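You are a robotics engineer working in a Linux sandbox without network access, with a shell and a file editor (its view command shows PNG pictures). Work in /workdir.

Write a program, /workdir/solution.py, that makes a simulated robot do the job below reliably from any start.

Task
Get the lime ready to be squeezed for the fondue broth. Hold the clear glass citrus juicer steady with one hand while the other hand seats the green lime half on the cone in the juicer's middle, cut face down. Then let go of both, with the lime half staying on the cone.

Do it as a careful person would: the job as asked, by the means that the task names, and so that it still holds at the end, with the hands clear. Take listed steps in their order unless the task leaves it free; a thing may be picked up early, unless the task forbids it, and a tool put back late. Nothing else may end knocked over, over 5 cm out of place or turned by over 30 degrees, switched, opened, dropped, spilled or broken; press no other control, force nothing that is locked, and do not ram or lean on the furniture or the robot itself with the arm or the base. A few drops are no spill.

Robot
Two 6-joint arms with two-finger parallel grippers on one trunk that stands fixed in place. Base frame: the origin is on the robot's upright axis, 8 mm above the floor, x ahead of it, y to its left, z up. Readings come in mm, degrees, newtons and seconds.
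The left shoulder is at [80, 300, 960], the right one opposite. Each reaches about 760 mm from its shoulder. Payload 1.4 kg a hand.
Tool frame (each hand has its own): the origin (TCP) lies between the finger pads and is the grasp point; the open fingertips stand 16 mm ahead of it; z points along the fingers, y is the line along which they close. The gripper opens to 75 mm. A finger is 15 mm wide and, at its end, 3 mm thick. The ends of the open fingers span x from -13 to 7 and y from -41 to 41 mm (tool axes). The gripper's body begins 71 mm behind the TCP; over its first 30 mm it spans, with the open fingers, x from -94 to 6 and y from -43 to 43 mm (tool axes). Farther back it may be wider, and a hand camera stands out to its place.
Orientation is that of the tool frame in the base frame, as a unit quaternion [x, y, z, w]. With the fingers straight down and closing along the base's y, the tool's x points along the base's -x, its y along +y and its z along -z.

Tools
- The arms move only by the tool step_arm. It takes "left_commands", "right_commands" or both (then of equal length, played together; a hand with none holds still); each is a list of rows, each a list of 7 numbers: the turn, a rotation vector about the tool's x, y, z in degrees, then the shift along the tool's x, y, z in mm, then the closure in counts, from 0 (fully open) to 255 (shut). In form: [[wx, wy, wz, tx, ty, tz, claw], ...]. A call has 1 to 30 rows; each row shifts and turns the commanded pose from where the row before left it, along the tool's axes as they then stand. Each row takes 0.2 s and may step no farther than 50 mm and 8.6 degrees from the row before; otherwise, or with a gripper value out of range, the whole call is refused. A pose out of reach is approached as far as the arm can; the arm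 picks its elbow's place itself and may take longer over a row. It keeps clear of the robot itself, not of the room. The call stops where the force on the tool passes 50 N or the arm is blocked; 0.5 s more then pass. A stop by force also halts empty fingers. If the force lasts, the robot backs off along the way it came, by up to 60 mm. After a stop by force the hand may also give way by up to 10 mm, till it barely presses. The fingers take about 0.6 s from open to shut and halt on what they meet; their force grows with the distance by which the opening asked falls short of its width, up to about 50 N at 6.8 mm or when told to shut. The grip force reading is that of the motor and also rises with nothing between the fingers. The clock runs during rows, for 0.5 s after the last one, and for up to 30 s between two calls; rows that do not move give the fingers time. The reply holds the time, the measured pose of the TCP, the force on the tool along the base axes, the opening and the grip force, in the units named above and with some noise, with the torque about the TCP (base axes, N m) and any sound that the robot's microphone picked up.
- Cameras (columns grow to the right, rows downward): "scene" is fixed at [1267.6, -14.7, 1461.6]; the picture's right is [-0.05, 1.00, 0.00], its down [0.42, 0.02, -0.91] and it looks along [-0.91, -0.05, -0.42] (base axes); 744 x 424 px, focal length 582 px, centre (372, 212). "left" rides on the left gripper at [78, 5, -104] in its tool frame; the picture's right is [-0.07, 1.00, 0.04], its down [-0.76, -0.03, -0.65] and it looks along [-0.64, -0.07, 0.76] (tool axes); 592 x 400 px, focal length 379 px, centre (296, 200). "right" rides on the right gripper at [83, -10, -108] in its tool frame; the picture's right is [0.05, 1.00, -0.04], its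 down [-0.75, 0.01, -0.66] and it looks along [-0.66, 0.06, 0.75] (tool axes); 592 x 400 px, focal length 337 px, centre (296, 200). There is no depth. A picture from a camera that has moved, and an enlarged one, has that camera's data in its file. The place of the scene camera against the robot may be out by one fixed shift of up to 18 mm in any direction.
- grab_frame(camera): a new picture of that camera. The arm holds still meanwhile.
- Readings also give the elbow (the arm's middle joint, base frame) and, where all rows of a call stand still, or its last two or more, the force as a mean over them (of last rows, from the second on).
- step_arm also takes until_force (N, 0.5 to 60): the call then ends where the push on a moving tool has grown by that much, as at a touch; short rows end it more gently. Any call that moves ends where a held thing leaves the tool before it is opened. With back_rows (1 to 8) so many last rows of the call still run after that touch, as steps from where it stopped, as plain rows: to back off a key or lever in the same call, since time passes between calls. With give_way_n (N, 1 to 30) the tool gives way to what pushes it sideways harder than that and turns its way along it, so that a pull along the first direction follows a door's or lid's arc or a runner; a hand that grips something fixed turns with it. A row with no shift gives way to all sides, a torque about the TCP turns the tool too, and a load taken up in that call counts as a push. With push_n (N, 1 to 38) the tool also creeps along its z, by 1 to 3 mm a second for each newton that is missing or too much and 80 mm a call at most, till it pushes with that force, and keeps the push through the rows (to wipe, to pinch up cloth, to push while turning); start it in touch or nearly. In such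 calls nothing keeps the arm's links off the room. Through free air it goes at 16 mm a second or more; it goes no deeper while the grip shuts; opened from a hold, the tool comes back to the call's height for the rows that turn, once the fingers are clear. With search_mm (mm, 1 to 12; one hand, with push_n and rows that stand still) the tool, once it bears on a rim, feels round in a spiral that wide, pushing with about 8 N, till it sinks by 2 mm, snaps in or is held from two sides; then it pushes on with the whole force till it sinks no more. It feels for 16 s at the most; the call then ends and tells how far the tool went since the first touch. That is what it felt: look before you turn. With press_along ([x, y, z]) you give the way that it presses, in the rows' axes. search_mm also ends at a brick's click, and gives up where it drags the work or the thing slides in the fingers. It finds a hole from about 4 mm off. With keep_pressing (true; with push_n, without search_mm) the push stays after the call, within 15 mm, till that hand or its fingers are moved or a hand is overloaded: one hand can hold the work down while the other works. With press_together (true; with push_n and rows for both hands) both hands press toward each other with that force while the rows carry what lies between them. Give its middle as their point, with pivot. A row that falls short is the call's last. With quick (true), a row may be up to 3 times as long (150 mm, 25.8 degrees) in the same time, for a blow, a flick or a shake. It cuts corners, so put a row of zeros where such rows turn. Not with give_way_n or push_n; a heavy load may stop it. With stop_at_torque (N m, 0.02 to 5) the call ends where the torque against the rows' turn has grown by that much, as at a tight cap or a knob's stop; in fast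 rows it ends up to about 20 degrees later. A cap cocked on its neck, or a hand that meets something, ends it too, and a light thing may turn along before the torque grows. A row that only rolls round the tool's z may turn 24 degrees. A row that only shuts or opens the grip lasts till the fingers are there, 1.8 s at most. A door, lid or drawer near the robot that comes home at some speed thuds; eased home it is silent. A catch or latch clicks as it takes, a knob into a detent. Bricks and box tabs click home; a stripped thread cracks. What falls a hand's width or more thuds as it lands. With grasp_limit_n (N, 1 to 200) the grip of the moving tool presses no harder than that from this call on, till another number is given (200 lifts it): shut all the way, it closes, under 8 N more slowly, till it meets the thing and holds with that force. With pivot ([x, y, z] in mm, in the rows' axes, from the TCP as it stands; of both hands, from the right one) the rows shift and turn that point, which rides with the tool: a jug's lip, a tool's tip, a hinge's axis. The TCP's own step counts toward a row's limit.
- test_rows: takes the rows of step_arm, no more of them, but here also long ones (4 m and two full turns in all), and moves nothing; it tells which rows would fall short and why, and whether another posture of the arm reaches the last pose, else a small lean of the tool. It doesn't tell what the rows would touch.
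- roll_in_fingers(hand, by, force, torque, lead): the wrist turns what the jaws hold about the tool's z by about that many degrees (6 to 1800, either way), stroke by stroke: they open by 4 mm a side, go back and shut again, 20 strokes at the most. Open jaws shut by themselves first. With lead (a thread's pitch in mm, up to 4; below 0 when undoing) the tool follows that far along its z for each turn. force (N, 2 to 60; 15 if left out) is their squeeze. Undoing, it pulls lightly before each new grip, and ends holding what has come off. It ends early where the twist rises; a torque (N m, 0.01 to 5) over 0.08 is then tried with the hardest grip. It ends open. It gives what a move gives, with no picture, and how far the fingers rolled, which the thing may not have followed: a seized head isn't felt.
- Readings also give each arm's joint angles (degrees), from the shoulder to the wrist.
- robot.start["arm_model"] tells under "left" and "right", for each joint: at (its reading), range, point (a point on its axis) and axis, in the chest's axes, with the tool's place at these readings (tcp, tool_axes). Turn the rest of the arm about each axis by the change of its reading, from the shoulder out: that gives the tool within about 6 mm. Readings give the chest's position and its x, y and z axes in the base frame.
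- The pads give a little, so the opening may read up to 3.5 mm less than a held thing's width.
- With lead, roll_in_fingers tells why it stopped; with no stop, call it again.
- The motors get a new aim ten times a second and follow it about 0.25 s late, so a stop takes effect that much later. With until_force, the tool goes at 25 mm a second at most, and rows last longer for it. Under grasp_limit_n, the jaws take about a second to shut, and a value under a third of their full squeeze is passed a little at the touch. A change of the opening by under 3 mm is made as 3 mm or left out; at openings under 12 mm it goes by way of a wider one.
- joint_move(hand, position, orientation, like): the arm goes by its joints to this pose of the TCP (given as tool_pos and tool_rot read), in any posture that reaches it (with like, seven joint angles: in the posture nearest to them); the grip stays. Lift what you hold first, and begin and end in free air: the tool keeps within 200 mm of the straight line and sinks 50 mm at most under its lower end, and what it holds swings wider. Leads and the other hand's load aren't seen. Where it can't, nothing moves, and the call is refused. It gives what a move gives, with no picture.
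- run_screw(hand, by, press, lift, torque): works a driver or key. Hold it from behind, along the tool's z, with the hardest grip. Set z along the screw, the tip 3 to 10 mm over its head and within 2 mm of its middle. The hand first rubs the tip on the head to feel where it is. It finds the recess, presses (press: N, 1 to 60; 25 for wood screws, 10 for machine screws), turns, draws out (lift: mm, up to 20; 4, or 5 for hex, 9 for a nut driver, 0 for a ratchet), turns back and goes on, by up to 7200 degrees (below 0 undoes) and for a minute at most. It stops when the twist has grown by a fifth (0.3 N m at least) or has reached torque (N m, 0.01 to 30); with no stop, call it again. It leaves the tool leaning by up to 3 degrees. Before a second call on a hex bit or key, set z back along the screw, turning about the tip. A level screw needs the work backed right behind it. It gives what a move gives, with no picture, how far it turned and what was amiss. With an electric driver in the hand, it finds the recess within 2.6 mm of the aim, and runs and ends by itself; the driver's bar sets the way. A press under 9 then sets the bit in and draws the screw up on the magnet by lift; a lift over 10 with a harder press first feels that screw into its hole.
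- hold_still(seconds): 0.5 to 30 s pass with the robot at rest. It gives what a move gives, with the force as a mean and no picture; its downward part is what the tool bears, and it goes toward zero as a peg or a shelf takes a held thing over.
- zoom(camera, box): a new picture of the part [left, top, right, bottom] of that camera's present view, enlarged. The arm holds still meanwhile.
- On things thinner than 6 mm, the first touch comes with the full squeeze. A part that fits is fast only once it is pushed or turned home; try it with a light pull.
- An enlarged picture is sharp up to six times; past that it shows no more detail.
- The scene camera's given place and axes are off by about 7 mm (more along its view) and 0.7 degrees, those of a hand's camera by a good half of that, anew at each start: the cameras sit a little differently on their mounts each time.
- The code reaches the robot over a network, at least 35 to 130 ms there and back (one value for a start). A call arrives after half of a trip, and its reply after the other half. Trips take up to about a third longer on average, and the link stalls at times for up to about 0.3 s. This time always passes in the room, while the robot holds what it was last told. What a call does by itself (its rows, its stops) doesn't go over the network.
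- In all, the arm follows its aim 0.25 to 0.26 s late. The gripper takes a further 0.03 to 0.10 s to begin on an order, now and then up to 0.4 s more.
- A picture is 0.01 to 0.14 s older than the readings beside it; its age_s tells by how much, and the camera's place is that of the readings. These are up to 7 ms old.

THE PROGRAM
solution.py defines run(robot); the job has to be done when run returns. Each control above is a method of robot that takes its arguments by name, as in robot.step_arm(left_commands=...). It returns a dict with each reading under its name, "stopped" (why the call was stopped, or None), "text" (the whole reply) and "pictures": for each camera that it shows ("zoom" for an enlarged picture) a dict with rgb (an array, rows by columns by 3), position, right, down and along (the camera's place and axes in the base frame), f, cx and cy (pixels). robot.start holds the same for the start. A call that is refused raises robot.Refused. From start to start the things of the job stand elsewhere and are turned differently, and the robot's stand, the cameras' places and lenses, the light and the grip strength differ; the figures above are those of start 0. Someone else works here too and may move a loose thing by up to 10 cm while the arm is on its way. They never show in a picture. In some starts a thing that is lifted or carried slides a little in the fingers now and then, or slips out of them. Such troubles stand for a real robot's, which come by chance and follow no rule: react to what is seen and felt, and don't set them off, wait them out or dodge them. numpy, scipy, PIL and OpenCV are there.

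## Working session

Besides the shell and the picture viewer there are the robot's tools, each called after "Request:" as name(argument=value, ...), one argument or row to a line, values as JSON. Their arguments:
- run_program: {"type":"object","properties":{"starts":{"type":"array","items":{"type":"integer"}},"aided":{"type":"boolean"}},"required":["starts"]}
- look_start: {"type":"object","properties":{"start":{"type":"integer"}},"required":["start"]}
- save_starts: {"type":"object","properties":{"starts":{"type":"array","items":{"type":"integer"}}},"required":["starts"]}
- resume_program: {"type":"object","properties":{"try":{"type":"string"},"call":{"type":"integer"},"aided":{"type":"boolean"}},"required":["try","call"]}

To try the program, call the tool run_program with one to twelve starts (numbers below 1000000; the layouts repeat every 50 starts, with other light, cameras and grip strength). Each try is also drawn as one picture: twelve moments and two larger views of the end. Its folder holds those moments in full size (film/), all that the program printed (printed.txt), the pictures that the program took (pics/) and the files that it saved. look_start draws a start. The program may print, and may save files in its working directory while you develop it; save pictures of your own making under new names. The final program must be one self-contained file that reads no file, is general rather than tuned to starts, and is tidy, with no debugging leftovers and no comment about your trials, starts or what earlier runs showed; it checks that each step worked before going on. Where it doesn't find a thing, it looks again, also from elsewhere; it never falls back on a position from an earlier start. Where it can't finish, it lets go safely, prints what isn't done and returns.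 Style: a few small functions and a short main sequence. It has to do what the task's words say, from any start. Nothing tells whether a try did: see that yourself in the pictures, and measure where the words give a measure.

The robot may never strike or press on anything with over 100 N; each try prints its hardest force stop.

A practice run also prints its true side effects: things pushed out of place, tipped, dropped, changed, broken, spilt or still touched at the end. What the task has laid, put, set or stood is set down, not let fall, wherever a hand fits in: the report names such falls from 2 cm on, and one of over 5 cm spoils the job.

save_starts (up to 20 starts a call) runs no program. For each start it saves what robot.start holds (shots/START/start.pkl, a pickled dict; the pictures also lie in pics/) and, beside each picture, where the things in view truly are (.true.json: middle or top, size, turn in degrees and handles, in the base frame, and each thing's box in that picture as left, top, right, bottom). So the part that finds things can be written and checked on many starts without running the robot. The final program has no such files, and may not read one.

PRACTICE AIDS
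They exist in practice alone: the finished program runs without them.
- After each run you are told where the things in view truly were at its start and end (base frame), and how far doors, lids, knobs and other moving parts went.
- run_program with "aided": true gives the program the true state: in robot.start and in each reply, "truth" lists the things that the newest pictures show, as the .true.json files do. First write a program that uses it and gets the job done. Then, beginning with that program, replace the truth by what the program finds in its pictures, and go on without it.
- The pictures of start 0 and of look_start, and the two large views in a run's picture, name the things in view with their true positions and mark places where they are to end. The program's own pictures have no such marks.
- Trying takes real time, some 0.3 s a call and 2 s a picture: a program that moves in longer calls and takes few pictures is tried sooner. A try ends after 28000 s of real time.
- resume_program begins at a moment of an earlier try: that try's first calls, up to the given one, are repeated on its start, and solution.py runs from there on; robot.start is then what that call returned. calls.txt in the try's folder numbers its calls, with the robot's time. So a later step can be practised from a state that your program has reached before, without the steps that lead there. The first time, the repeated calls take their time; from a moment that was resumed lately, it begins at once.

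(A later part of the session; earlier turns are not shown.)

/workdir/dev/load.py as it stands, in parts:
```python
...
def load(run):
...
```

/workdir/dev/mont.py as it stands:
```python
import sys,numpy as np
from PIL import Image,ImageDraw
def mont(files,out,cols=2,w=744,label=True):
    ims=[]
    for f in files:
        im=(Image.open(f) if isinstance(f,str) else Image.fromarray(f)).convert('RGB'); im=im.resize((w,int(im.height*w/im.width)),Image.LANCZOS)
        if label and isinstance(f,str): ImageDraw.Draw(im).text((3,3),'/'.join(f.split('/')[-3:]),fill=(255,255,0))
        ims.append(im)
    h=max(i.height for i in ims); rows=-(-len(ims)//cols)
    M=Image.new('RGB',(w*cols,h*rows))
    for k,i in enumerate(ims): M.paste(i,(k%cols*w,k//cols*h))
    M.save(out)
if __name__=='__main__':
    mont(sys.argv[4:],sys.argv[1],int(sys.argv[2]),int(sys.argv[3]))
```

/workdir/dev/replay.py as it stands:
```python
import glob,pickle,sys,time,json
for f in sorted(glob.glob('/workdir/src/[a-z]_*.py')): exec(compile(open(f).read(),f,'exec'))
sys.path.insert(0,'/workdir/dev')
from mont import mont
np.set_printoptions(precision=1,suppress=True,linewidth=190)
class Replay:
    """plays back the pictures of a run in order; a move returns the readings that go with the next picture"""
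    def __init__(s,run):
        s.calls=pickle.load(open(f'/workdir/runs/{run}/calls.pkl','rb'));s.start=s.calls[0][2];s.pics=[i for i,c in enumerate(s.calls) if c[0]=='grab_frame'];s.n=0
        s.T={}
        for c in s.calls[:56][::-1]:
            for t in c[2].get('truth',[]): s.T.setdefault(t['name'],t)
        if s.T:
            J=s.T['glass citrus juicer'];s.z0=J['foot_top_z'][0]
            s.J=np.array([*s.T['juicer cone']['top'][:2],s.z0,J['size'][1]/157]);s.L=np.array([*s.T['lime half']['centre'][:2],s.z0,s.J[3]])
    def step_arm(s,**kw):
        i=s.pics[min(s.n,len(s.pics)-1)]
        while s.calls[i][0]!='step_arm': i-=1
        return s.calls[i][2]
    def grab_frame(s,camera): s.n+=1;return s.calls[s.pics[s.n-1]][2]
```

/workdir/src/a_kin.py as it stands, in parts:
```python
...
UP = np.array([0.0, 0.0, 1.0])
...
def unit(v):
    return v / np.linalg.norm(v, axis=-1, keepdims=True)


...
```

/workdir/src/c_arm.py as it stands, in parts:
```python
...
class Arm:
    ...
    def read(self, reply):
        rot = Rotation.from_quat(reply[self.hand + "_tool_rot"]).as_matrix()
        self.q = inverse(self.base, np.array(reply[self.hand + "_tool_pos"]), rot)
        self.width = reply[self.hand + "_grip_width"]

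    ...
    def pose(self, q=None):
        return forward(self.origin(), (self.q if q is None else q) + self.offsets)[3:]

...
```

```bash
cd /workdir; python3 - <<'E'
import pickle
C=pickle.load(open('/workdir/runs/018_start7/calls.pkl','rb'))
for i in (106,107,108,109,111,115):
    c=C[i];L=[t for t in c[2].get('truth',[]) if t['name']=='lime half']
    print(i,c[0],len(c[1].get('right_commands',[])),c[2].get('t'),c[2].get('right_tool_pos'),c[2].get('right_grip_width'),c[2].get('stopped'),[(l['centre'],l['tilt']) for l in L])
E
g=($(ls runs/018_start7/pics/*right.png)); z=($(ls runs/018_start7/pics/*zoom.png)); python3 dev/mont.py /tmp/m.png 3 520 ${z[3]} ${g[16]} ${g[17]}
```

```text
106 step_arm 0 129.8 [604.2, -139.5, 857.0] 42.3 None [([602.0, -134.0, 865.0], 0)]
107 zoom 0 None None None None [([602.0, -134.0, 865.0], 0)]
108 step_arm 7 132.3 [601.1, -140.4, 870.8] 41.6 None [([596.0, -135.0, 875.0], 12)]
109 step_arm 22 135.2 [584.8, -83.9, 893.9] 19.2 stopped in row 6 (right hand): the held thing left the tool; the commanded pose is now the measured one [([544.0, -98.0, 865.0], 167)]
111 step_arm 0 136.9 [584.6, -83.2, 894.1] 0.0 None [([547.0, -99.0, 865.0], 157)]
115 step_arm 4 146.1 [584.5, -83.1, 894.1] 43.0 None [([547.0, -99.0, 865.0], 157)]
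```

View /tmp/m.png

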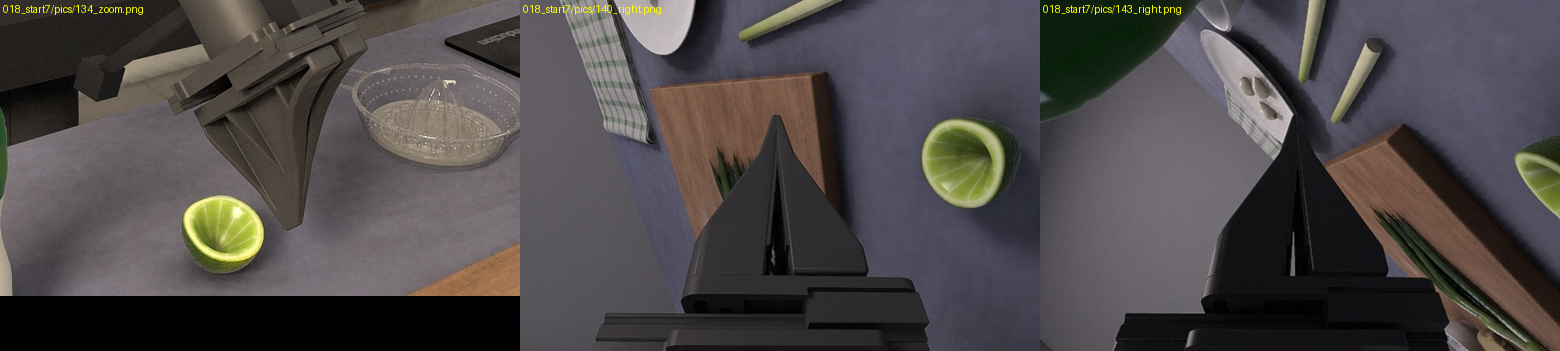

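```bash
cd /workdir && cat > dev/lib.py <<'E'
exec(open('/workdir/dev/replay.py').read())
def mk(k,d): o=k.__new__(k);o.__dict__.update(d);return o
def load(run):
    cd,ad=pickle.load(open(f'/workdir/runs/{run}/counter.pkl','rb'));c=mk(Counter,cd);c.places=dict(zip((Juicer,Lime),c.places));c.arms=[mk(Arm,d) for d in ad]
    for a in c.arms: a.camera=mk(View,a.camera)
    return c
E
cat > dev/inhand.py <<'E'
exec(open('/workdir/dev/lib.py').read())
for d in sorted(sum([glob.glob(f'/workdir/runs/{p}*') for p in sys.argv[1:]],[])):
    run=d.split('/')[-1];c=load(run);C=pickle.load(open(d+'/calls.pkl','rb'));o=[];last=None
    for i,k in enumerate(C):
        L=[t for t in k[2].get('truth',[]) if t['name']=='lime half']
        for a in c.arms if L and k[0]=='step_arm' else():
            a.read(k[2]);p,R=a.pose();v=L[0]['centre']-p;fw=unit(np.cross(UP,R[:,1]));fw*=np.sign(fw@R[:,2])
            if np.linalg.norm(v)<30 and 30<a.width<53:
                s=np.array([v@fw,v[2],L[0]['tilt']/3,a.width*2])
                if last is None or abs(s-last).max()>1.6: o.append('%d:fw%.0f,z%.0f,t%d,w%.1f'%(i,*s[:2],L[0]['tilt'],a.width));last=s
    print(run,*o[:7])
E
python3 dev/inhand.py 012 018; python3 dev/mkres.py 018_start7 86
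```

```text
012_start0 147:fw5,z5,t0,w49.7 150:fw7,z4,t16,w48.8 155:fw8,z4,t10,w48.7
012_start1 111:fw1,z2,t0,w47.7 114:fw2,z-2,t12,w47.7 126:fw4,z-1,t1,w47.7
012_start2 93:fw4,z-1,t0,w49.2 96:fw3,z1,t1,w49.2 175:fw0,z3,t0,w47.5 177:fw1,z1,t1,w47.3
012_start25 149:fw1,z1,t0,w46.5 152:fw3,z-2,t8,w46.2 153:fw0,z-2,t7,w45.2 156:fw0,z-6,t5,w44.2 157:fw2,z-8,t7,w44.2 164:fw4,z-9,t2,w44.2 166:fw1,z-5,t2,w44.2
018_start0 89:fw1,z4,t0,w48.3 108:fw2,z3,t46,w48.2 111:fw-0,z4,t14,w48.2 119:fw0,z2,t12,w48.2
018_start10 95:fw3,z3,t0,w49.0 111:fw0,z5,t24,w49.0 112:fw4,z2,t9,w49.0 118:fw4,z1,t2,w49.0 124:fw5,z-0,t13,w49.0 127:fw3,z1,t4,w49.0
018_start3 124:fw3,z-1,t0,w42.9 141:fw2,z-3,t2,w42.9 142:fw1,z-6,t8,w42.9 145:fw-7,z-9,t1,w42.9 148:fw-10,z-10,t0,w42.9 153:fw-7,z-9,t1,w42.9 180:fw6,z5,t3,w45.2
018_start4 93:fw-2,z-2,t0,w46.1 110:fw-2,z-1,t16,w46.1 113:fw2,z-4,t7,w46.1 122:fw4,z-5,t3,w46.1 123:fw-1,z-3,t3,w46.0
018_start5 124:fw4,z-1,t0,w41.1 140:fw5,z-1,t28,w41.0 143:fw4,z-3,t19,w41.0 146:fw4,z-6,t2,w40.2
018_start7 93:fw4,z-1,t0,w42.3 108:fw1,z-4,t12,w41.6Traceback (most recent call last):
  File "/workdir/dev/mkres.py", line 20, in <module>
    print(C[n][0],C[n][2]['t']);print(*[l[:80] for l in open(f'/workdir/runs/{run}/calls.txt') if f" {C[n][2]['t']}" in l[:40]])
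                  ~~~~~~~^^^^^
KeyError: 't'
```

```bash
cd /workdir && ls && wc -l src/*.py
```

```text
__pycache__
dev
log.txt
old
pics
runs
shots
solution.py
src
start0
   85 src/a_kin.py
  149 src/b_view.py
  111 src/c_arm.py
   74 src/d_survey.py
  135 src/e_counter.py
   95 src/f_poses.py
  164 src/g_steps.py
  813 total
```

```bash
cd /workdir && cat src/a_kin.py src/b_view.py
```

```text
"""Seats a lime half on a glass juicer's cone while the other hand holds the juicer by its rim.

Lengths are in mm. A thing's place is (x, y, z, size): the middle of its underside and its size against the nominal one.
"""
import copy

import cv2
import numpy as np
from scipy import optimize, spatial
from scipy.spatial.transform import Rotation

SIDE = {"left": 1, "right": -1}
UP = np.array([0.0, 0.0, 1.0])
UPPER_ARM, FOREARM, ELBOW_KINK = 264.0, np.hypot(245, 60), np.arctan2(60, 245)
JOINT_LOW = np.radians([-100, -60, 24, -87, -85, -117])
JOINT_HIGH = np.radians([100, 115, 160, 87, 85, 117])
FINGERS_DOWN = np.radians([0, 5, 87.5, 87.5, 0, 0])
STRAIGHT_ELBOW, STRETCH = np.radians(45), np.array([0, 0.49, -1, 0.51, 0, 0])
SAG = np.radians([0, 0.45, 0.1, 0, 0, 0])
COUNTER_HEIGHT, RIM_OPENING, RIM_FORCE, LIME_FORCE = 965, 56, 3.5, 20
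AWKWARD, IMPOSSIBLE = 1.5, 40
RANDOM = np.random.default_rng(0)


class Unfinished(Exception):
    """A step that cannot be done."""


# Geometry


def turn(axis, angle):
    """Rotation matrices about a base axis (0, 1, 2) for any array of angles in radians."""
    angle = np.asarray(angle, float)
    i, j = (axis + 1) % 3, (axis + 2) % 3
    rot = np.zeros(angle.shape + (3, 3))
    rot[..., axis, axis] = 1
    rot[..., i, i] = rot[..., j, j] = np.cos(angle)
    rot[..., j, i], rot[..., i, j] = np.sin(angle), -np.sin(angle)
    return rot


def rotation(vector):
    return Rotation.from_rotvec(vector, degrees=True).as_matrix()


def unit(v):
    return v / np.linalg.norm(v, axis=-1, keepdims=True)


def circle(count):
    return turn(2, np.arange(count) * 2 * np.pi / count)[:, :, 0]


def grid(*axes):
    return np.stack(np.meshgrid(*axes), -1).reshape(-1, len(axes))


def forward(base, q):
    """Elbow, wrist and wrist motor, then the TCP and the tool's axes, for joint angles q."""
    q = np.moveaxis(q, -1, 0)
    yaw = turn(2, q[0])
    elbow = base + yaw @ [20, 0, 0] + yaw @ turn(1, q[1]) @ [0, 0, UPPER_ARM]
    wrist = elbow + yaw @ turn(1, q[1] + q[2] - ELBOW_KINK) @ [0, 0, FOREARM]
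    link = yaw @ turn(1, q[1] + q[2] + q[3])
    rot = link @ turn(0, -q[4]) @ turn(2, q[5])
    return elbow, wrist, wrist + link @ [-66, 0, 68], wrist + link @ [0, 0, 74] + rot @ [44, 0, 166.3], rot


def inverse(base, pos, rot):
    """Joint angles for tool poses; a pose too far off gives a straight elbow, which is past its limit."""
    centre = pos - rot @ [44, 0, 166.3] - base
    yaw = np.arctan2(centre[..., 1], centre[..., 0])
    local = turn(2, -yaw) @ rot
    pitch = np.arctan2(local[..., 0, 2], local[..., 2, 2]) % (2 * np.pi)
    out = np.hypot(centre[..., 0], centre[..., 1]) - 20 - 74 * np.sin(pitch)
    rise = centre[..., 2] - 74 * np.cos(pitch)
    bend = np.arccos(np.clip((out**2 + rise**2 - UPPER_ARM**2 - FOREARM**2) / (2 * UPPER_ARM * FOREARM), -1, 1))
    shoulder = np.arctan2(out, rise) - np.arctan2(FOREARM * np.sin(bend), UPPER_ARM + FOREARM * np.cos(bend))
    return np.stack([yaw, shoulder, bend + ELBOW_KINK, pitch - shoulder - bend - ELBOW_KINK,
                     np.arcsin(np.clip(local[..., 1, 2], -1, 1)), np.arctan2(local[..., 1, 0], local[..., 1, 1])], -1)


def reachable(q):
    return np.minimum(q - JOINT_LOW, JOINT_HIGH - q).min(-1) > np.radians(1)


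# Seeing


class View:
    """A picture and its camera. 'free' marks the pixels that the gripper doesn't hide."""

    def __init__(self, picture):
        self.rgb, self.f = picture["rgb"], picture["f"]
        self.centre = np.array([picture["cx"], picture["cy"]]) - 0.5
        self.pos = np.array(picture["position"], float)
        self.rot = Rotation.from_matrix(np.column_stack([picture[k] for k in ("right", "down", "along")])).as_matrix()
        self.grey = cv2.cvtColor(self.rgb, cv2.COLOR_RGB2GRAY)
        self.free = np.ones(self.grey.shape, np.uint8)

    def project(self, points):
        local = (points - self.pos) @ self.rot
        pixels = self.centre + self.f * local[..., :2] / np.maximum(local[..., 2:], 1)
        return np.clip(pixels, -1e4, 1e4).astype(np.float32)

    def rays(self, pixels):
        flat = (pixels - self.centre) / self.f
        return unit(np.concatenate([flat, np.ones_like(flat[..., :1])], -1) @ self.rot.T)

    def homography(self, z):
        """Takes (x, y) on the level plane at height z to pixels."""
        lens = np.array([[self.f, 0, self.centre[0]], [0, self.f, self.centre[1]], [0, 0, 1]])
        return lens @ self.rot.T @ np.column_stack([[1, 0, 0], [0, 1, 0], z * UP - self.pos])


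def sample(image, pixels):
    return cv2.remap(image, pixels, None, cv2.INTER_LINEAR)


def blurred(image, sigma):
    return cv2.GaussianBlur(image.astype(np.float32), (0, 0), sigma)


class Juicer:
    """Clear glass, known by the thin edges that run along its rim and its floor."""
    name, width, rough, sure = "juicer", 145, 1.0, 0.27
    rim_radius, rim_height, seat_height, flare = 67.5, 35, 30, np.radians(19.5)

    @staticmethod
    def outline(eye, places):
        rings = np.array([circle(48) * Juicer.rim_radius + Juicer.rim_height * UP, circle(48) * 54.5 + 6.5 * UP])
        return places[:, None, None, :3] + places[:, None, None, 3:] * rings

    @staticmethod
    def evidence(view, pixels, normals, sigma):
        down, right = np.gradient(blurred(np.log(view.grey + 20.0), 0.8))
        energy = right**2 + down**2
        weight = view.free / (blurred(energy, 1) + 4 * np.median(energy) + 1e-9)
        edges = blurred(np.dstack([(right**2 - down**2) * weight, 2 * right * down * weight]), sigma)
        return (sample(edges, pixels) @ [1, -1j] * normals**2).real


class Fingers:
    """The shut fingers as their own hand's camera sees them, in tool axes."""
    rough, sure = 0.7, 0.4
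    evidence = Juicer.evidence

    @staticmethod
    def outline(eye, places):
        corners = np.array([[6, 0, 16], [6, 1.9, 15.3], [6, 6.2, -10.8], [6, 23, -52.5], [6, 23, -64.3], [6, 0, -64.3]])
        half = np.linspace(corners[:-1], corners[1:], 12, axis=1)[:, 1:-1].reshape(-1, 3)
        return places[:, None, None, :3] + np.vstack([half, half[::-1] * [1, -1, 1]])


class Lime:
    """A dome, known by the fall of green-yellow colour across its outline."""
    name, width, rough, sure = "lime half", 75, 2.0, 0.38
    radii = np.array([26.3, 26.3, 34])

    @staticmethod
    def outermost(directions):
        return Lime.radii * unit(np.maximum(directions, [-np.inf, -np.inf, 1e-9]) * Lime.radii)

    @staticmethod
    def outline(eye, places):
        sight = unit(places[:, None, :3] - eye)
        across = unit(np.cross(sight, UP))
        outward = circle(40)[:, :1] * across + circle(40)[:, 1:2] * np.cross(sight, across)
        return (places[:, None, :3] + places[:, None, 3:] * Lime.outermost(outward))[:, None]

    @staticmethod
    def evidence(view, pixels, normals, sigma):
        red, green, blue = cv2.split(blurred(view.rgb, 0.7) + 2)
        colour = np.clip((1 - blue / green) / 0.6, 0, 1) * np.clip((1.5 - red / green) / 0.3, 0, 1)
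        down, right = np.gradient(colour) * view.free
        edges = blurred(np.dstack([right, down]), sigma) * -np.sqrt(2 * np.pi * (sigma**2 + 1))
        return (sample(edges, pixels) @ [1, -1j] * normals).real


def agreement(thing, views, places, blur):
    """How well the thing's outline at each place fits the views, seen with a blur in mm."""
    total = shown = 0
    for view in views:
        pixels = view.project(thing.outline(view.pos, places))
        normals = ((np.roll(pixels, 1, 2) - np.roll(pixels, -1, 2)) @ [1j, -1]).reshape(len(places), -1)
        pixels = pixels.reshape(len(places), -1, 2)
        sigma = np.clip(blur * view.f / np.linalg.norm(places[:, :3].mean(0) - view.pos), 0.8, 15)
        free = sample(view.free, pixels)
        total = total + (free * thing.evidence(view, pixels, normals / (abs(normals) + 1e-9), sigma)).mean(1)
        shown = shown + free.mean(1)
    return total / np.maximum(shown, 0.4 + 0.3 * len(views))


def locate(thing, views, guess, reach, count=3000):
    """The thing's place within reach of the guess, or None where the views don't show it there."""
    places = guess + RANDOM.uniform(-1, 1, (count, 4)) * reach
    for blur in (3, 2.2, 1.5, 1, 0.7, 0.7):
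        scores = agreement(thing, views, places, max(blur, thing.rough))
        best = places[np.argsort(-scores)[:15]]
        places = np.repeat(best, 40, 0) + RANDOM.normal(size=(600, 4)) * [0.7, 0.7, 0.7, 0.005] * blur
        places = np.clip(places, guess - reach, guess + reach)
    return best[:5].mean(0) if scores.max() > thing.sure else None


def follow_corners(views, free):
    """Pixels (view, corner, 2) of corners followed from view to view; NaN where one isn't seen."""
    tracks = np.zeros((len(views), 0, 2), np.float32)
    flow = dict(nextPts=None, winSize=(13, 13), maxLevel=3)
    for i, (old, new) in enumerate(zip(views, views[1:])):
        unused = free.copy()
        for pixel in tracks[i, np.isfinite(tracks[i, :, 0])]:
            cv2.circle(unused, pixel.astype(int), 5, 0, -1)
        corners = cv2.goodFeaturesToTrack(blurred(old.grey, 1), 500, 0.002, 5, mask=unused, blockSize=5)[:, 0]
        tracks = np.pad(tracks, ((0, 0), (len(corners), 0), (0, 0)), constant_values=np.nan)
        tracks[i, :len(corners)] = corners
        live = np.flatnonzero(np.isfinite(tracks[i, :, 0]))
        warp = new.homography(960) @ np.linalg.inv(old.homography(960))
        aligned = cv2.warpPerspective(new.grey, warp, old.grey.shape[::-1], borderMode=cv2.BORDER_REPLICATE,
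                                      flags=cv2.WARP_INVERSE_MAP | cv2.INTER_CUBIC)
        there, found, _ = cv2.calcOpticalFlowPyrLK(old.grey, aligned, tracks[i, live], **flow)
        back, returned, _ = cv2.calcOpticalFlowPyrLK(aligned, old.grey, there, **flow)
        there = cv2.perspectiveTransform(there[:, None], warp)
        good = (found & returned & sample(free, there))[:, 0] > 0
        good &= np.linalg.norm(back - tracks[i, live], axis=1) < 0.4
        tracks[i + 1, live[good]] = there[good, 0]
    return tracks[:, np.isfinite(tracks[..., 0]).sum(0) >= 3]


def triangulate(eyes, rays, seen):
    """The points where the rays (view, corner, 3) meet, and the angle by which each ray misses its point."""
    across = (np.eye(3) - rays[..., None] * rays[..., None, :]) * seen[..., None, None]
    points = np.linalg.solve(across.sum(0), (across @ eyes[:, None, :, None]).sum(0))[..., 0]
    return points, np.cross(unit(points - eyes[:, None]), rays) * seen[..., None]
```

```bash
cd /workdir && cat src/c_arm.py src/d_survey.py
```

```text
# The arms


class Arm:
    """Joint angles are the motors' readings; poses are the true ones, once the joints' offsets are calibrated."""

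    def __init__(self, robot, hand):
        self.robot, self.hand = robot, hand
        self.base = np.array([60.0, 300 * SIDE[hand], 960])
        self.offsets, self.opening, self.holding, self.load = np.zeros(6), 75, None, None
        self.read(robot.start)
        self.aim = self.q
        pos, rot = self.pose()
        self.camera = View(robot.start["pictures"][hand])
        self.camera.pos, self.camera.rot = (self.camera.pos - pos) @ rot, rot.T @ self.camera.rot

    def read(self, reply):
        rot = Rotation.from_quat(reply[self.hand + "_tool_rot"]).as_matrix()
        self.q = inverse(self.base, np.array(reply[self.hand + "_tool_pos"]), rot)
        self.width = reply[self.hand + "_grip_width"]

    def origin(self):
        """The base as the offsets shift it: the TCP reads true with the fingers straight down."""
        return self.base + forward(self.base, FINGERS_DOWN)[3] - forward(self.base, FINGERS_DOWN + self.offsets)[3]

    def pose(self, q=None):
        return forward(self.origin(), (self.q if q is None else q) + self.offsets)[3:]

    def joints(self, pos, rot):
        return inverse(self.origin(), pos, rot) - self.offsets

    def heading(self, point):
        return np.arctan2(point[1] - self.base[1], point[0] - self.base[0])

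    def shifted(self, q, shift):
        """Joints for the TCP shifted from its pose at q, with the tool leaning out as far as the wrist needs."""
        pos, rot = self.pose(q)
        leans = rotation(np.arange(0, 70, 0.5)[:, None] * -turn(2, self.heading(pos))[:, 1])
        options = self.joints(pos + shift, leans @ rot)
        return options[reachable(options).argmax()]

    def spheres(self, q, opening=None):
        """Centres and radii of spheres that fill out the arm; the first five are the load and the fingertips."""
        elbow, wrist, motor, pos, rot = forward(self.origin(), q + self.offsets)
        half = (max(self.opening, self.width) if opening is None else opening) / 2
        side = np.array([[-2, half + 1, 11, 5], [-6, half + 3, -8, 9], [-9, half + 7, -28, 13], [-8, half + 11, -53, 15],
                         [-36, half + 11, -50, 16], [-70, half + 11, -62, 16], [-20, 22, -86, 26], [-68, 22, -86, 27]])
        hand = np.vstack([[0, 0, 0, 16 if self.holding is Lime else -50], np.hstack([side, side * [1, -1, 1, 1]]).reshape(-1, 4),
                          [-44, 0, -125, 33], [-44, 0, -170, 35], [35, 0, -118, 14],
                          [*(self.camera.pos - 14 * self.camera.rot[:, 2]), 15]])
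        links = np.stack([motor, *np.linspace(wrist, elbow, 5)], -2)
        centres = np.concatenate([pos[..., None, :] + hand[:, :3] @ np.swapaxes(rot, -1, -2), links], -2)
        return centres, np.r_[hand[:, 3], 42, 42, 36, 36, 36, 45]

    def unhidden(self, opening):
        """The pixels of the hand's camera that the gripper leaves free."""
        finger = np.array([[x, opening / 2 + y, z] for z, back, thick in ((21, -8, 7), (-60, -95, 36), (-75, -95, 36))
                           for x in (back, 5) for y in (-3, thick)])
        free = np.ones_like(self.camera.free)
        load = [grid((-22, 22), (-24, 24), (-20, 24))] * (self.holding is Lime)
        for part in (finger, finger * [1, -1, 1], grid((-97, 9), (-52, 52), (-64, -85)), *load):
            cv2.fillConvexPoly(free, cv2.convexHull(self.camera.project(part).astype(np.int32)), 0)
        return cv2.erode(free, np.ones((7, 7)), borderValue=0)

    def look(self):
        self.move(self.aim)
        view = View(self.robot.grab_frame(camera=self.hand)["pictures"][self.hand])
        pos, rot = self.pose()
        view.pos, view.rot, view.free = pos + rot @ self.camera.pos, rot @ self.camera.rot, self.unhidden(self.width)
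        return view

    def move(self, *stations, step=30, **options):
        """Goes through the joint stations, about step mm a row. Returns whether it got through without a stop."""
        path = [self.aim]
        for goal in np.clip(stations, JOINT_LOW, JOINT_HIGH):
            pos, rot = self.pose(np.linspace(path[-1], goal, 21))
            way = max(np.linalg.norm(np.diff(pos, axis=0), axis=1).max(),
                      200 * np.linalg.norm(np.diff(rot, axis=0), axis=(1, 2)).max())
            path.extend(np.linspace(path[-1], goal, int(20 * way / step) + 2)[1:])
        pos, rot = forward(self.base, np.array(path))[3:]
        back = Rotation.from_matrix(rot[:-1]).inv()
        rows = np.column_stack([(back * Rotation.from_matrix(rot[1:])).as_rotvec(degrees=True),
                                back.apply(np.diff(pos, axis=0)), [round(255 - 3.4 * self.opening)] * len(back)])
        for first in range(0, len(rows), 30):
            reply = self.robot.step_arm(**{self.hand + "_commands": rows[first:first + 30].tolist()}, **options)
            self.read(reply)
            if reply["stopped"] or "out of reach" in reply["text"]:
                self.aim = self.q
                return False
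        self.aim = path[-1]
        return True

    def settle(self, goal):
        """Goes slowly to the goal and makes up for what the soft joints stay short. Returns whether it is there."""
        aim = goal
        for gain in (0.8, 0.6, 0.5, 0.5, 0.5, 0):
            if not self.move(aim, aim, aim, step=6):
                return False
            miss, lag = np.linalg.norm(self.pose()[0] - self.pose(goal)[0]), goal - self.q
            if miss < 2:
                break
            if goal[2] < STRAIGHT_ELBOW:
                lag += lag[2] * STRETCH
            aim = np.clip(aim + gain * lag, goal - 0.03, goal + 0.03)
        return miss < 6

    def shut(self, force):
        self.opening = 0
        self.move(*[self.aim] * 10, grasp_limit_n=force)


# Surveying the counter


def survey_stations(arm):
    """Two arcs high over the counter's front, with the camera rolled so that it looks down."""
    out = [[-yaw, -12, 68, 76, yaw - 3, 105] for yaw in range(0, 61, 12)]
    home = [[-yaw, -3, 47, 84, yaw - 30, 105] for yaw in range(60, -1, -12)]
    side = SIDE[arm.hand]
    return np.radians(out + home) * [side, 1, 1, 1, side, side]


def parked(arm):
    return survey_stations(arm)[0]


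def raise_arm(arm):
    """Draws the hand in from the counter's edge and takes it up above everything that stands there."""
    pos = arm.pose()[0]
    near = arm.base + 240 * unit((pos - arm.base) * [1, 1, 0])
    steps = [arm.shifted(arm.q, [*(near - pos)[:2], z - pos[2]]) for z in (pos[2] + 30, 1090, 1240)]
    arm.move(steps[0])
    arm.opening = 0
    if not arm.move(*steps[1:], parked(arm)):
        raise Unfinished(f"the {arm.hand} arm was stopped on its way up")


def calibrate_camera(arm, views):
    """Corrects the camera's place on the hand by where it sees the shut fingers."""
    for view in views:
        view.pos, view.rot, view.free = arm.camera.pos, arm.camera.rot, arm.camera.free
    fingers = locate(Fingers, views[::2], np.zeros(4), np.array([13, 11, 15, 0]), 25000)
    if fingers is not None:
        arm.camera.pos = arm.camera.pos - fingers[:3]


def calibrate_joints(arm, views, joints):
    """Finds the joints' offsets that make the views agree, puts the views right and returns the points they show."""
    free = arm.unhidden(0)
    pixels = follow_corners(views, free)
    seen, rays = np.isfinite(pixels[..., 0]), arm.camera.rays(np.nan_to_num(pixels))
    spread = np.r_[0.3, 0.3, 0.2, 3, 1.5, 2.5, [0.25] * 3, [0.1] * 3 * len(views)]

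    def cameras(errors):
        """Errors in degrees: of the six joints, of the camera's mount, and the play in each view."""
        arm.offsets = SAG + np.radians(errors[:6])
        pos, rot = arm.pose(joints)
        return pos + rot @ arm.camera.pos, rot @ rotation(errors[6:9] + errors[9:].reshape(-1, 3))

    def misfit(x, corners):
        eyes, rot = cameras(x * spread)
        misses = triangulate(eyes, rays[:, corners] @ rot.transpose(0, 2, 1), seen[:, corners])[1]
        return np.r_[0.5 * np.arcsinh(1200 * misses[seen[:, corners]].ravel()), x]

    longest = np.argsort(-seen.sum(0))[:800]
    errors = spread * optimize.least_squares(misfit, 0 * spread, args=(longest,), max_nfev=25).x
    eyes, rot = cameras(errors)
    for view, eye, tool in zip(views, eyes, rot):
        view.pos, view.rot, view.free = eye, tool @ arm.camera.rot, free
    arm.camera.rot = rotation(errors[6:9]) @ arm.camera.rot
    points, misses = triangulate(eyes, rays @ rot.transpose(0, 2, 1), seen)
    return points[np.linalg.norm(misses, axis=2).max(0) < 0.002]


def survey(arm):
    """Looks the counter over and calibrates the arm by it. Returns the views and the points that they show."""
    views, joints = [], []
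    for station in survey_stations(arm):
        arm.move(station)
        views.append(arm.look())
        joints.append(arm.q)
    calibrate_camera(arm, [copy.copy(view) for view in views])
    return views, calibrate_joints(arm, views, np.array(joints))
```

```bash
cd /workdir && cat src/e_counter.py src/f_poses.py
```

```text
def nearness(centres, radii, obstacles, posts=False):
    """About 1 for each sphere that just touches an obstacle (x, y, z, radius), falling off quickly with the gap."""
    x, y, z = np.ascontiguousarray(np.moveaxis(centres, -1, 0), np.float32)
    gaps = np.full_like(z, 300)
    for ox, oy, oz, radius in obstacles.tolist():
        rise = np.maximum(z - oz, 0) if posts else z - oz
        gaps = np.minimum(gaps, np.sqrt((x - ox)**2 + (y - oy)**2 + rise**2) - radius)
    return np.exp((radii - gaps) / 5).sum(-1)


class Counter:
    """What is known of the counter. Obstacles are upright posts with round tops: (x, y, z, radius)."""

    def __init__(self, robot, arms):
        self.robot, self.arms = robot, arms
        views, points = zip(*[survey(arm) for arm in arms])
        points = np.vstack(points)
        points = points[(points[:, 0] > 280) & (points[:, 0] < 900) & (abs(points[:, 1]) < 560)]
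        levels = np.arange(780.0, 1030)
        above = points[:, 2] - levels[:, None] + 4
        self.z = levels[((abs(above - 14) < 14).sum(1) - 3 * (abs(above + 14) < 14).sum(1)).argmax()]
        self.places = {Juicer: self.find(Juicer, views), Lime: self.find(Lime, views[::-1])}
        points = points[spatial.KDTree(points).query_ball_point(points, 30, return_length=True) >= 3]
        self.surface = spatial.ConvexHull(points[abs(points[:, 2] - self.z - 10) < 20, :2]).equations
        for thing, reach in ((Juicer, [100, 100, 120]), (Lime, [42, 42, 55])):
            points = points[np.linalg.norm((points - self.places[thing][:3]) / reach, axis=1) > 1]
        self.clutter = self.as_posts(points)

    def as_posts(self, points):
        """Only the near side of a tall thing shows, and not always its top, so it gets room to spare."""
        points = points[np.argsort(-points[:, 2])]
        points = points[(points[:, 2] > self.z + 12) & (points[:, 2] < self.z + 260)]
        points = points[np.unique(points[:, :2] // 18, axis=0, return_index=True)[1]]
        height = points[:, 2] - self.z
        tops = self.z + np.interp(height, [4, 50, 65, 125, 145, 260], [0, 46, 80, 130, 205, 230])
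        return np.column_stack([points[:, :2], tops, np.interp(height, [50, 65], [4, 22])])

    def find(self, thing, sets_of_views):
        """Searches the whole work area in each set of views, and then with the scene camera."""
        raised = 15 * (thing is Lime)
        middle, reach = np.array([580, 0, self.z + raised, self.z / COUNTER_HEIGHT]), np.array([270, 340, 10 + raised, 0.03])
        for views in [*sets_of_views, None]:
            views = views or [View(self.robot.grab_frame(camera="scene")["pictures"]["scene"])]
            place = locate(thing, views, middle, reach, 30000)
            if place is not None:
                return place
        raise Unfinished(f"the {thing.name} is nowhere to be seen")

    def posts(self, *things):
        posts = [self.clutter]
        if Juicer in things:
            shape = np.vstack([np.column_stack([circle(24) * 68 + 27 * UP, [8] * 24]), [0, 0, 36, 18]])
            posts.append(self.places[Juicer] * [1, 1, 1, 0] + self.places[Juicer][3] * shape)
        if Lime in things:
            posts.append([*(self.places[Lime][:3] + 7 * UP), 27])
        return np.vstack(posts)

    def other(self, arm):
        return next(other for other in self.arms if other is not arm)

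    def crowding(self, arm, q, things, opening=None, touching=False, beside=None):
        """How near the arm at q comes to the counter, the clutter, the things and the other arm (at 'beside')."""
        centres, radii = arm.spheres(q, opening)
        other = self.other(arm)
        low = np.exp((self.z + radii - centres[..., 2]) / 3)[..., 5 * touching:].sum(-1)
        return (low + nearness(centres, radii, self.posts(*things), posts=True)
                + nearness(centres, radii, np.column_stack(other.spheres(other.q if beside is None else beside))))

    def best_pose(self, arm, pos, rot, cost, things, **how):
        """The joints and cost of the cheapest of the poses, counting how crowded it is at it and just above it."""
        q = arm.joints(pos, rot)
        cost = np.where(reachable(q), cost, np.inf)
        few = np.argsort(cost)[:2500]
        cost = cost[few] + self.crowding(arm, q[few], things, **how)
        cost += self.crowding(arm, arm.joints(pos[few] + approach(rot[few]), rot[few]), things, **how)
        return q[few[cost.argmin()]], cost.min()

    def travel(self, arm, goal):
        """Goes to the goal by the shortest way that keeps clear, drawing in or rising where it must."""
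        things = [Juicer] if arm.holding is Lime else [Juicer, Lime]

        def detours(q):
            pos = arm.pose(q)[0]
            inward = arm.base + 240 * turn(2, arm.heading(pos))[:, 0] - pos
            return np.array([arm.shifted(q, [*(share * inward[:2]), min(rise, max(1280 - pos[2], 0))])
                             for share in (0, 0.25, 0.6, 1) for rise in (0, 35, 110, 260)])

        def leg(start, end):
            path = np.linspace(*np.broadcast_arrays(start, end), 22)
            length = np.linalg.norm(np.diff(arm.pose(path)[0], axis=0), axis=-1).sum(0)
            return length / 1000 + 0.5 * self.crowding(arm, path[1:], things).sum(0) * np.minimum(length / 100, 2)

        out, back = detours(arm.aim), detours(goal)
        cost = leg(arm.aim, out)[:, None] + leg(out[:, None], back) + leg(back, goal)
        i, j = np.unravel_index(cost.argmin(), cost.shape)
        return arm.move(out[i], back[j], goal, step=15 if arm.holding else 30)

    def viewpoint(self, arm, thing, dip, low=False):
        """Joints from which the camera sees all of the thing from close by, looking down by about dip degrees."""
        count, place = 40000, self.places[thing]
        rot = tool_turns(arm, place, RANDOM.uniform([-50, 0, -115], [50, 90, 115], (count, 3)))
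        pixels = RANDOM.uniform(0, 1, (count, 2)) * arm.camera.centre * [2, 1.3]
        sight, distance = np.einsum("nij,nj->ni", rot, arm.camera.rays(pixels)), RANDOM.uniform(190, 450, count)
        pos = place[:3] + 18 * UP - sight * distance[:, None] - rot @ arm.camera.pos
        hull = place[:3] + np.vstack([circle(8) * thing.width / 2 + z * UP for z in (0, 38)])
        hidden = 1 - sample(arm.unhidden(arm.width if arm.holding else 0), arm.camera.project((hull - pos[:, None]) @ rot).reshape(200, -1, 2))
        wanted = turn(2, arm.heading(place)) @ turn(1, np.radians(dip))[:, 0]
        cost = distance / 250 + 2 * ((sight - wanted)**2).sum(1) + 3 * hidden.reshape(count, -1).mean(1)
        cost += 0.1 * abs(arm.joints(pos, rot) - arm.q).sum(1) * (1 + 3 * low)
        cost += np.exp((self.z + 60 - 25 * low - pos[:, 2]) / 10) + low * (pos[:, 2] - self.z) / 60
        between = place[:3] + 18 * UP - sight[:, None] * np.arange(70, 200, 40)[:, None]
        cost += np.minimum(nearness(between, 10, np.column_stack(self.other(arm).spheres(self.other(arm).q))), 3)
        return self.best_pose(arm, pos, rot, cost / 4, [Juicer, Lime])[0]

    def looks(self, arm, stations):
        views = []
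        for station in stations:
            self.travel(arm, station)
            views.append(arm.look())
        return views

    def inspect(self, arm, thing):
        """Places a thing exactly, by a steep and a flat look from close by; seeks it anew if it has gone."""
        arm.opening = 0
        for _ in range(3):
            views = self.looks(arm, (self.viewpoint(arm, thing, dip) for dip in (65, 22)))
            guess = np.r_[self.places[thing][:3], self.z / COUNTER_HEIGHT]
            place = locate(thing, views, guess, np.array([40, 30, 18, 0.012]), 20000)
            if place is not None:
                self.places[thing] = place
                return place
            self.places[thing] = self.find(thing, [self.looks(arm, survey_stations(arm)[[4, 6, 8, 11]])])
        raise Unfinished(f"the {thing.name} can't be made out from close by")


# Choosing poses


def tool_turns(arm, point, angles):
    """Tool axes for rows of (swing off the arm's heading to the point, tilt from straight down, roll) in degrees."""
    swing, tilt, roll = np.radians(angles).T
    return turn(2, arm.heading(point) + swing) @ turn(1, np.pi - tilt) @ turn(2, roll)


def all_turns(arm, point):
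    """Every way to turn the tool at the point, and a small cost for bending the wrist."""
    angles = grid(np.arange(-70, 71, 10), np.arange(0, 89, 2), np.arange(-110, 111, 5))
    return tool_turns(arm, point, angles), ((angles - [0, 38, 0])**2 / np.square([110, 80, 220])).sum(1)


def approach(rot):
    """From a working pose to where the hand waits before it."""
    return 28 * UP - 28 * rot[..., 2]


def pinch_offset(rot, size):
    """From the middle of the lime's cut face to the TCP that pinches it as low down as it can."""
    closing = rot[..., 1]
    middle = size * (Lime.outermost(closing) + Lime.outermost(-closing)) / 2 - 4 * rot[..., 2]
    return middle * [1, 1, 0] + UP * (abs(rot[..., 2, :]) @ [[4], [24 * size + 2], [16]])


def pick_pose(counter, arm, place, tilt, beside=None):
    rot, cost = all_turns(arm, place)
    cost += 4 * abs(np.arcsin(rot[:, 2, 1])) + 2 * (np.arccos(-rot[:, 2, 2]) - tilt)**2
    pos = place[:3] + pinch_offset(rot, place[3])
    return counter.best_pose(arm, pos, rot, cost, [Juicer], opening=70, touching=True, beside=beside)


def put_pose(counter, arm, point, face, axis, beside=None):
    """The pose that has the lime's cut face level on the point; its face's middle and its axis are in tool axes."""
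    rot, cost = all_turns(arm, point)
    cost += 25 * (1 - rot[:, 2] @ axis)
    pos = point + 10 * UP - rot @ (face + 10 * axis)
    return counter.best_pose(arm, pos, rot, cost, [], opening=65, touching=True, beside=beside)


def rim_pose(counter, arm, seat):
    """The pose that pinches the juicer's flared wall most squarely, clear of the other arm's joints 'seat'."""
    place = counter.places[Juicer]
    rot, cost = all_turns(arm, place)
    skews = np.radians([-16, -8, 0, 8, 16, 164, 172, 180, 188, 196])
    outward = unit((rot[:, :, 1] * [1, 1, 0] + 1e-9) @ turn(2, skews))
    flare = np.arcsin(-rot[:, 2, 1]) * np.sign(np.cos(skews))[:, None]
    cost = cost + 12 * np.sin(skews)[:, None]**2 + 30 * (flare - Juicer.flare)**2
    pos = place[:3] + place[3] * (Juicer.rim_radius * outward + 21 * UP)
    pos += UP * (abs(rot[:, 2]) @ [[4], [6], [16]]) - rot[:, :, 2] * [4, 4, 0]
    q = arm.joints(pos, rot)
    fit = reachable(q) & (cost < 5)
    cost[fit] += nearness(*arm.spheres(q[fit], 14), np.column_stack(counter.other(arm).spheres(seat, 66)))
    return counter.best_pose(arm, pos.reshape(-1, 3), np.tile(rot, (len(skews), 1, 1)), np.where(fit, cost, np.inf).ravel(),
                             [Juicer, Lime], opening=RIM_OPENING, touching=True)


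def seat_point(counter):
    place = counter.places[Juicer]
    return place[:3] + place[3] * Juicer.seat_height * UP


def usual_seat_pose(counter, arm):
    rot = turn(1, np.radians(180 - 42))
    return put_pose(counter, arm, seat_point(counter), -pinch_offset(rot, 1) @ rot, UP @ rot, parked(counter.other(arm)))


def tilt_at(arm, q):
    return np.arccos(-arm.pose(q)[1][2, 2])


def seating_cost(counter, arm):
    seat, seating = usual_seat_pose(counter, arm)
    rim, holding = rim_pose(counter, counter.other(arm), seat)
    return seating + holding + min(pick_pose(counter, arm, counter.places[Lime], tilt_at(arm, seat), rim)[1], AWKWARD)


def handy_spot(counter, giver, taker, rim):
    """A bare place on the counter where one arm can put the lime and the other can pick it up well."""
    lime = counter.places[Lime]
    spots = grid(np.arange(350, 750, 25), np.arange(-300, 300, 25))
    holder = np.column_stack(counter.other(taker).spheres(rim))
    posts = np.vstack([counter.posts(Juicer), holder])
    room = (spatial.distance.cdist(spots, posts[:, :2]) - posts[:, 3]).min(1)
    inside = -(spots @ counter.surface[:, :2].T + counter.surface[:, 2]).max(1)
    reach = np.maximum(*[np.linalg.norm(spots - arm.base[:2], axis=1) for arm in (giver, taker)])
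    rank = np.maximum(reach, 570) + 0.2 * np.linalg.norm(spots - lime[:2], axis=1)
    rank += 20 * np.maximum(70 - room, 0) + 50 * np.maximum(20 - inside, 0)
    places = [np.r_[spot, lime[2:]] for spot in spots[np.argsort(rank)[:8]]]
    return min(places, key=lambda place: pick_pose(counter, giver, place, 0.7)[1]
               + 2 * pick_pose(counter, taker, place, 0.7, rim)[1])[:3]
```

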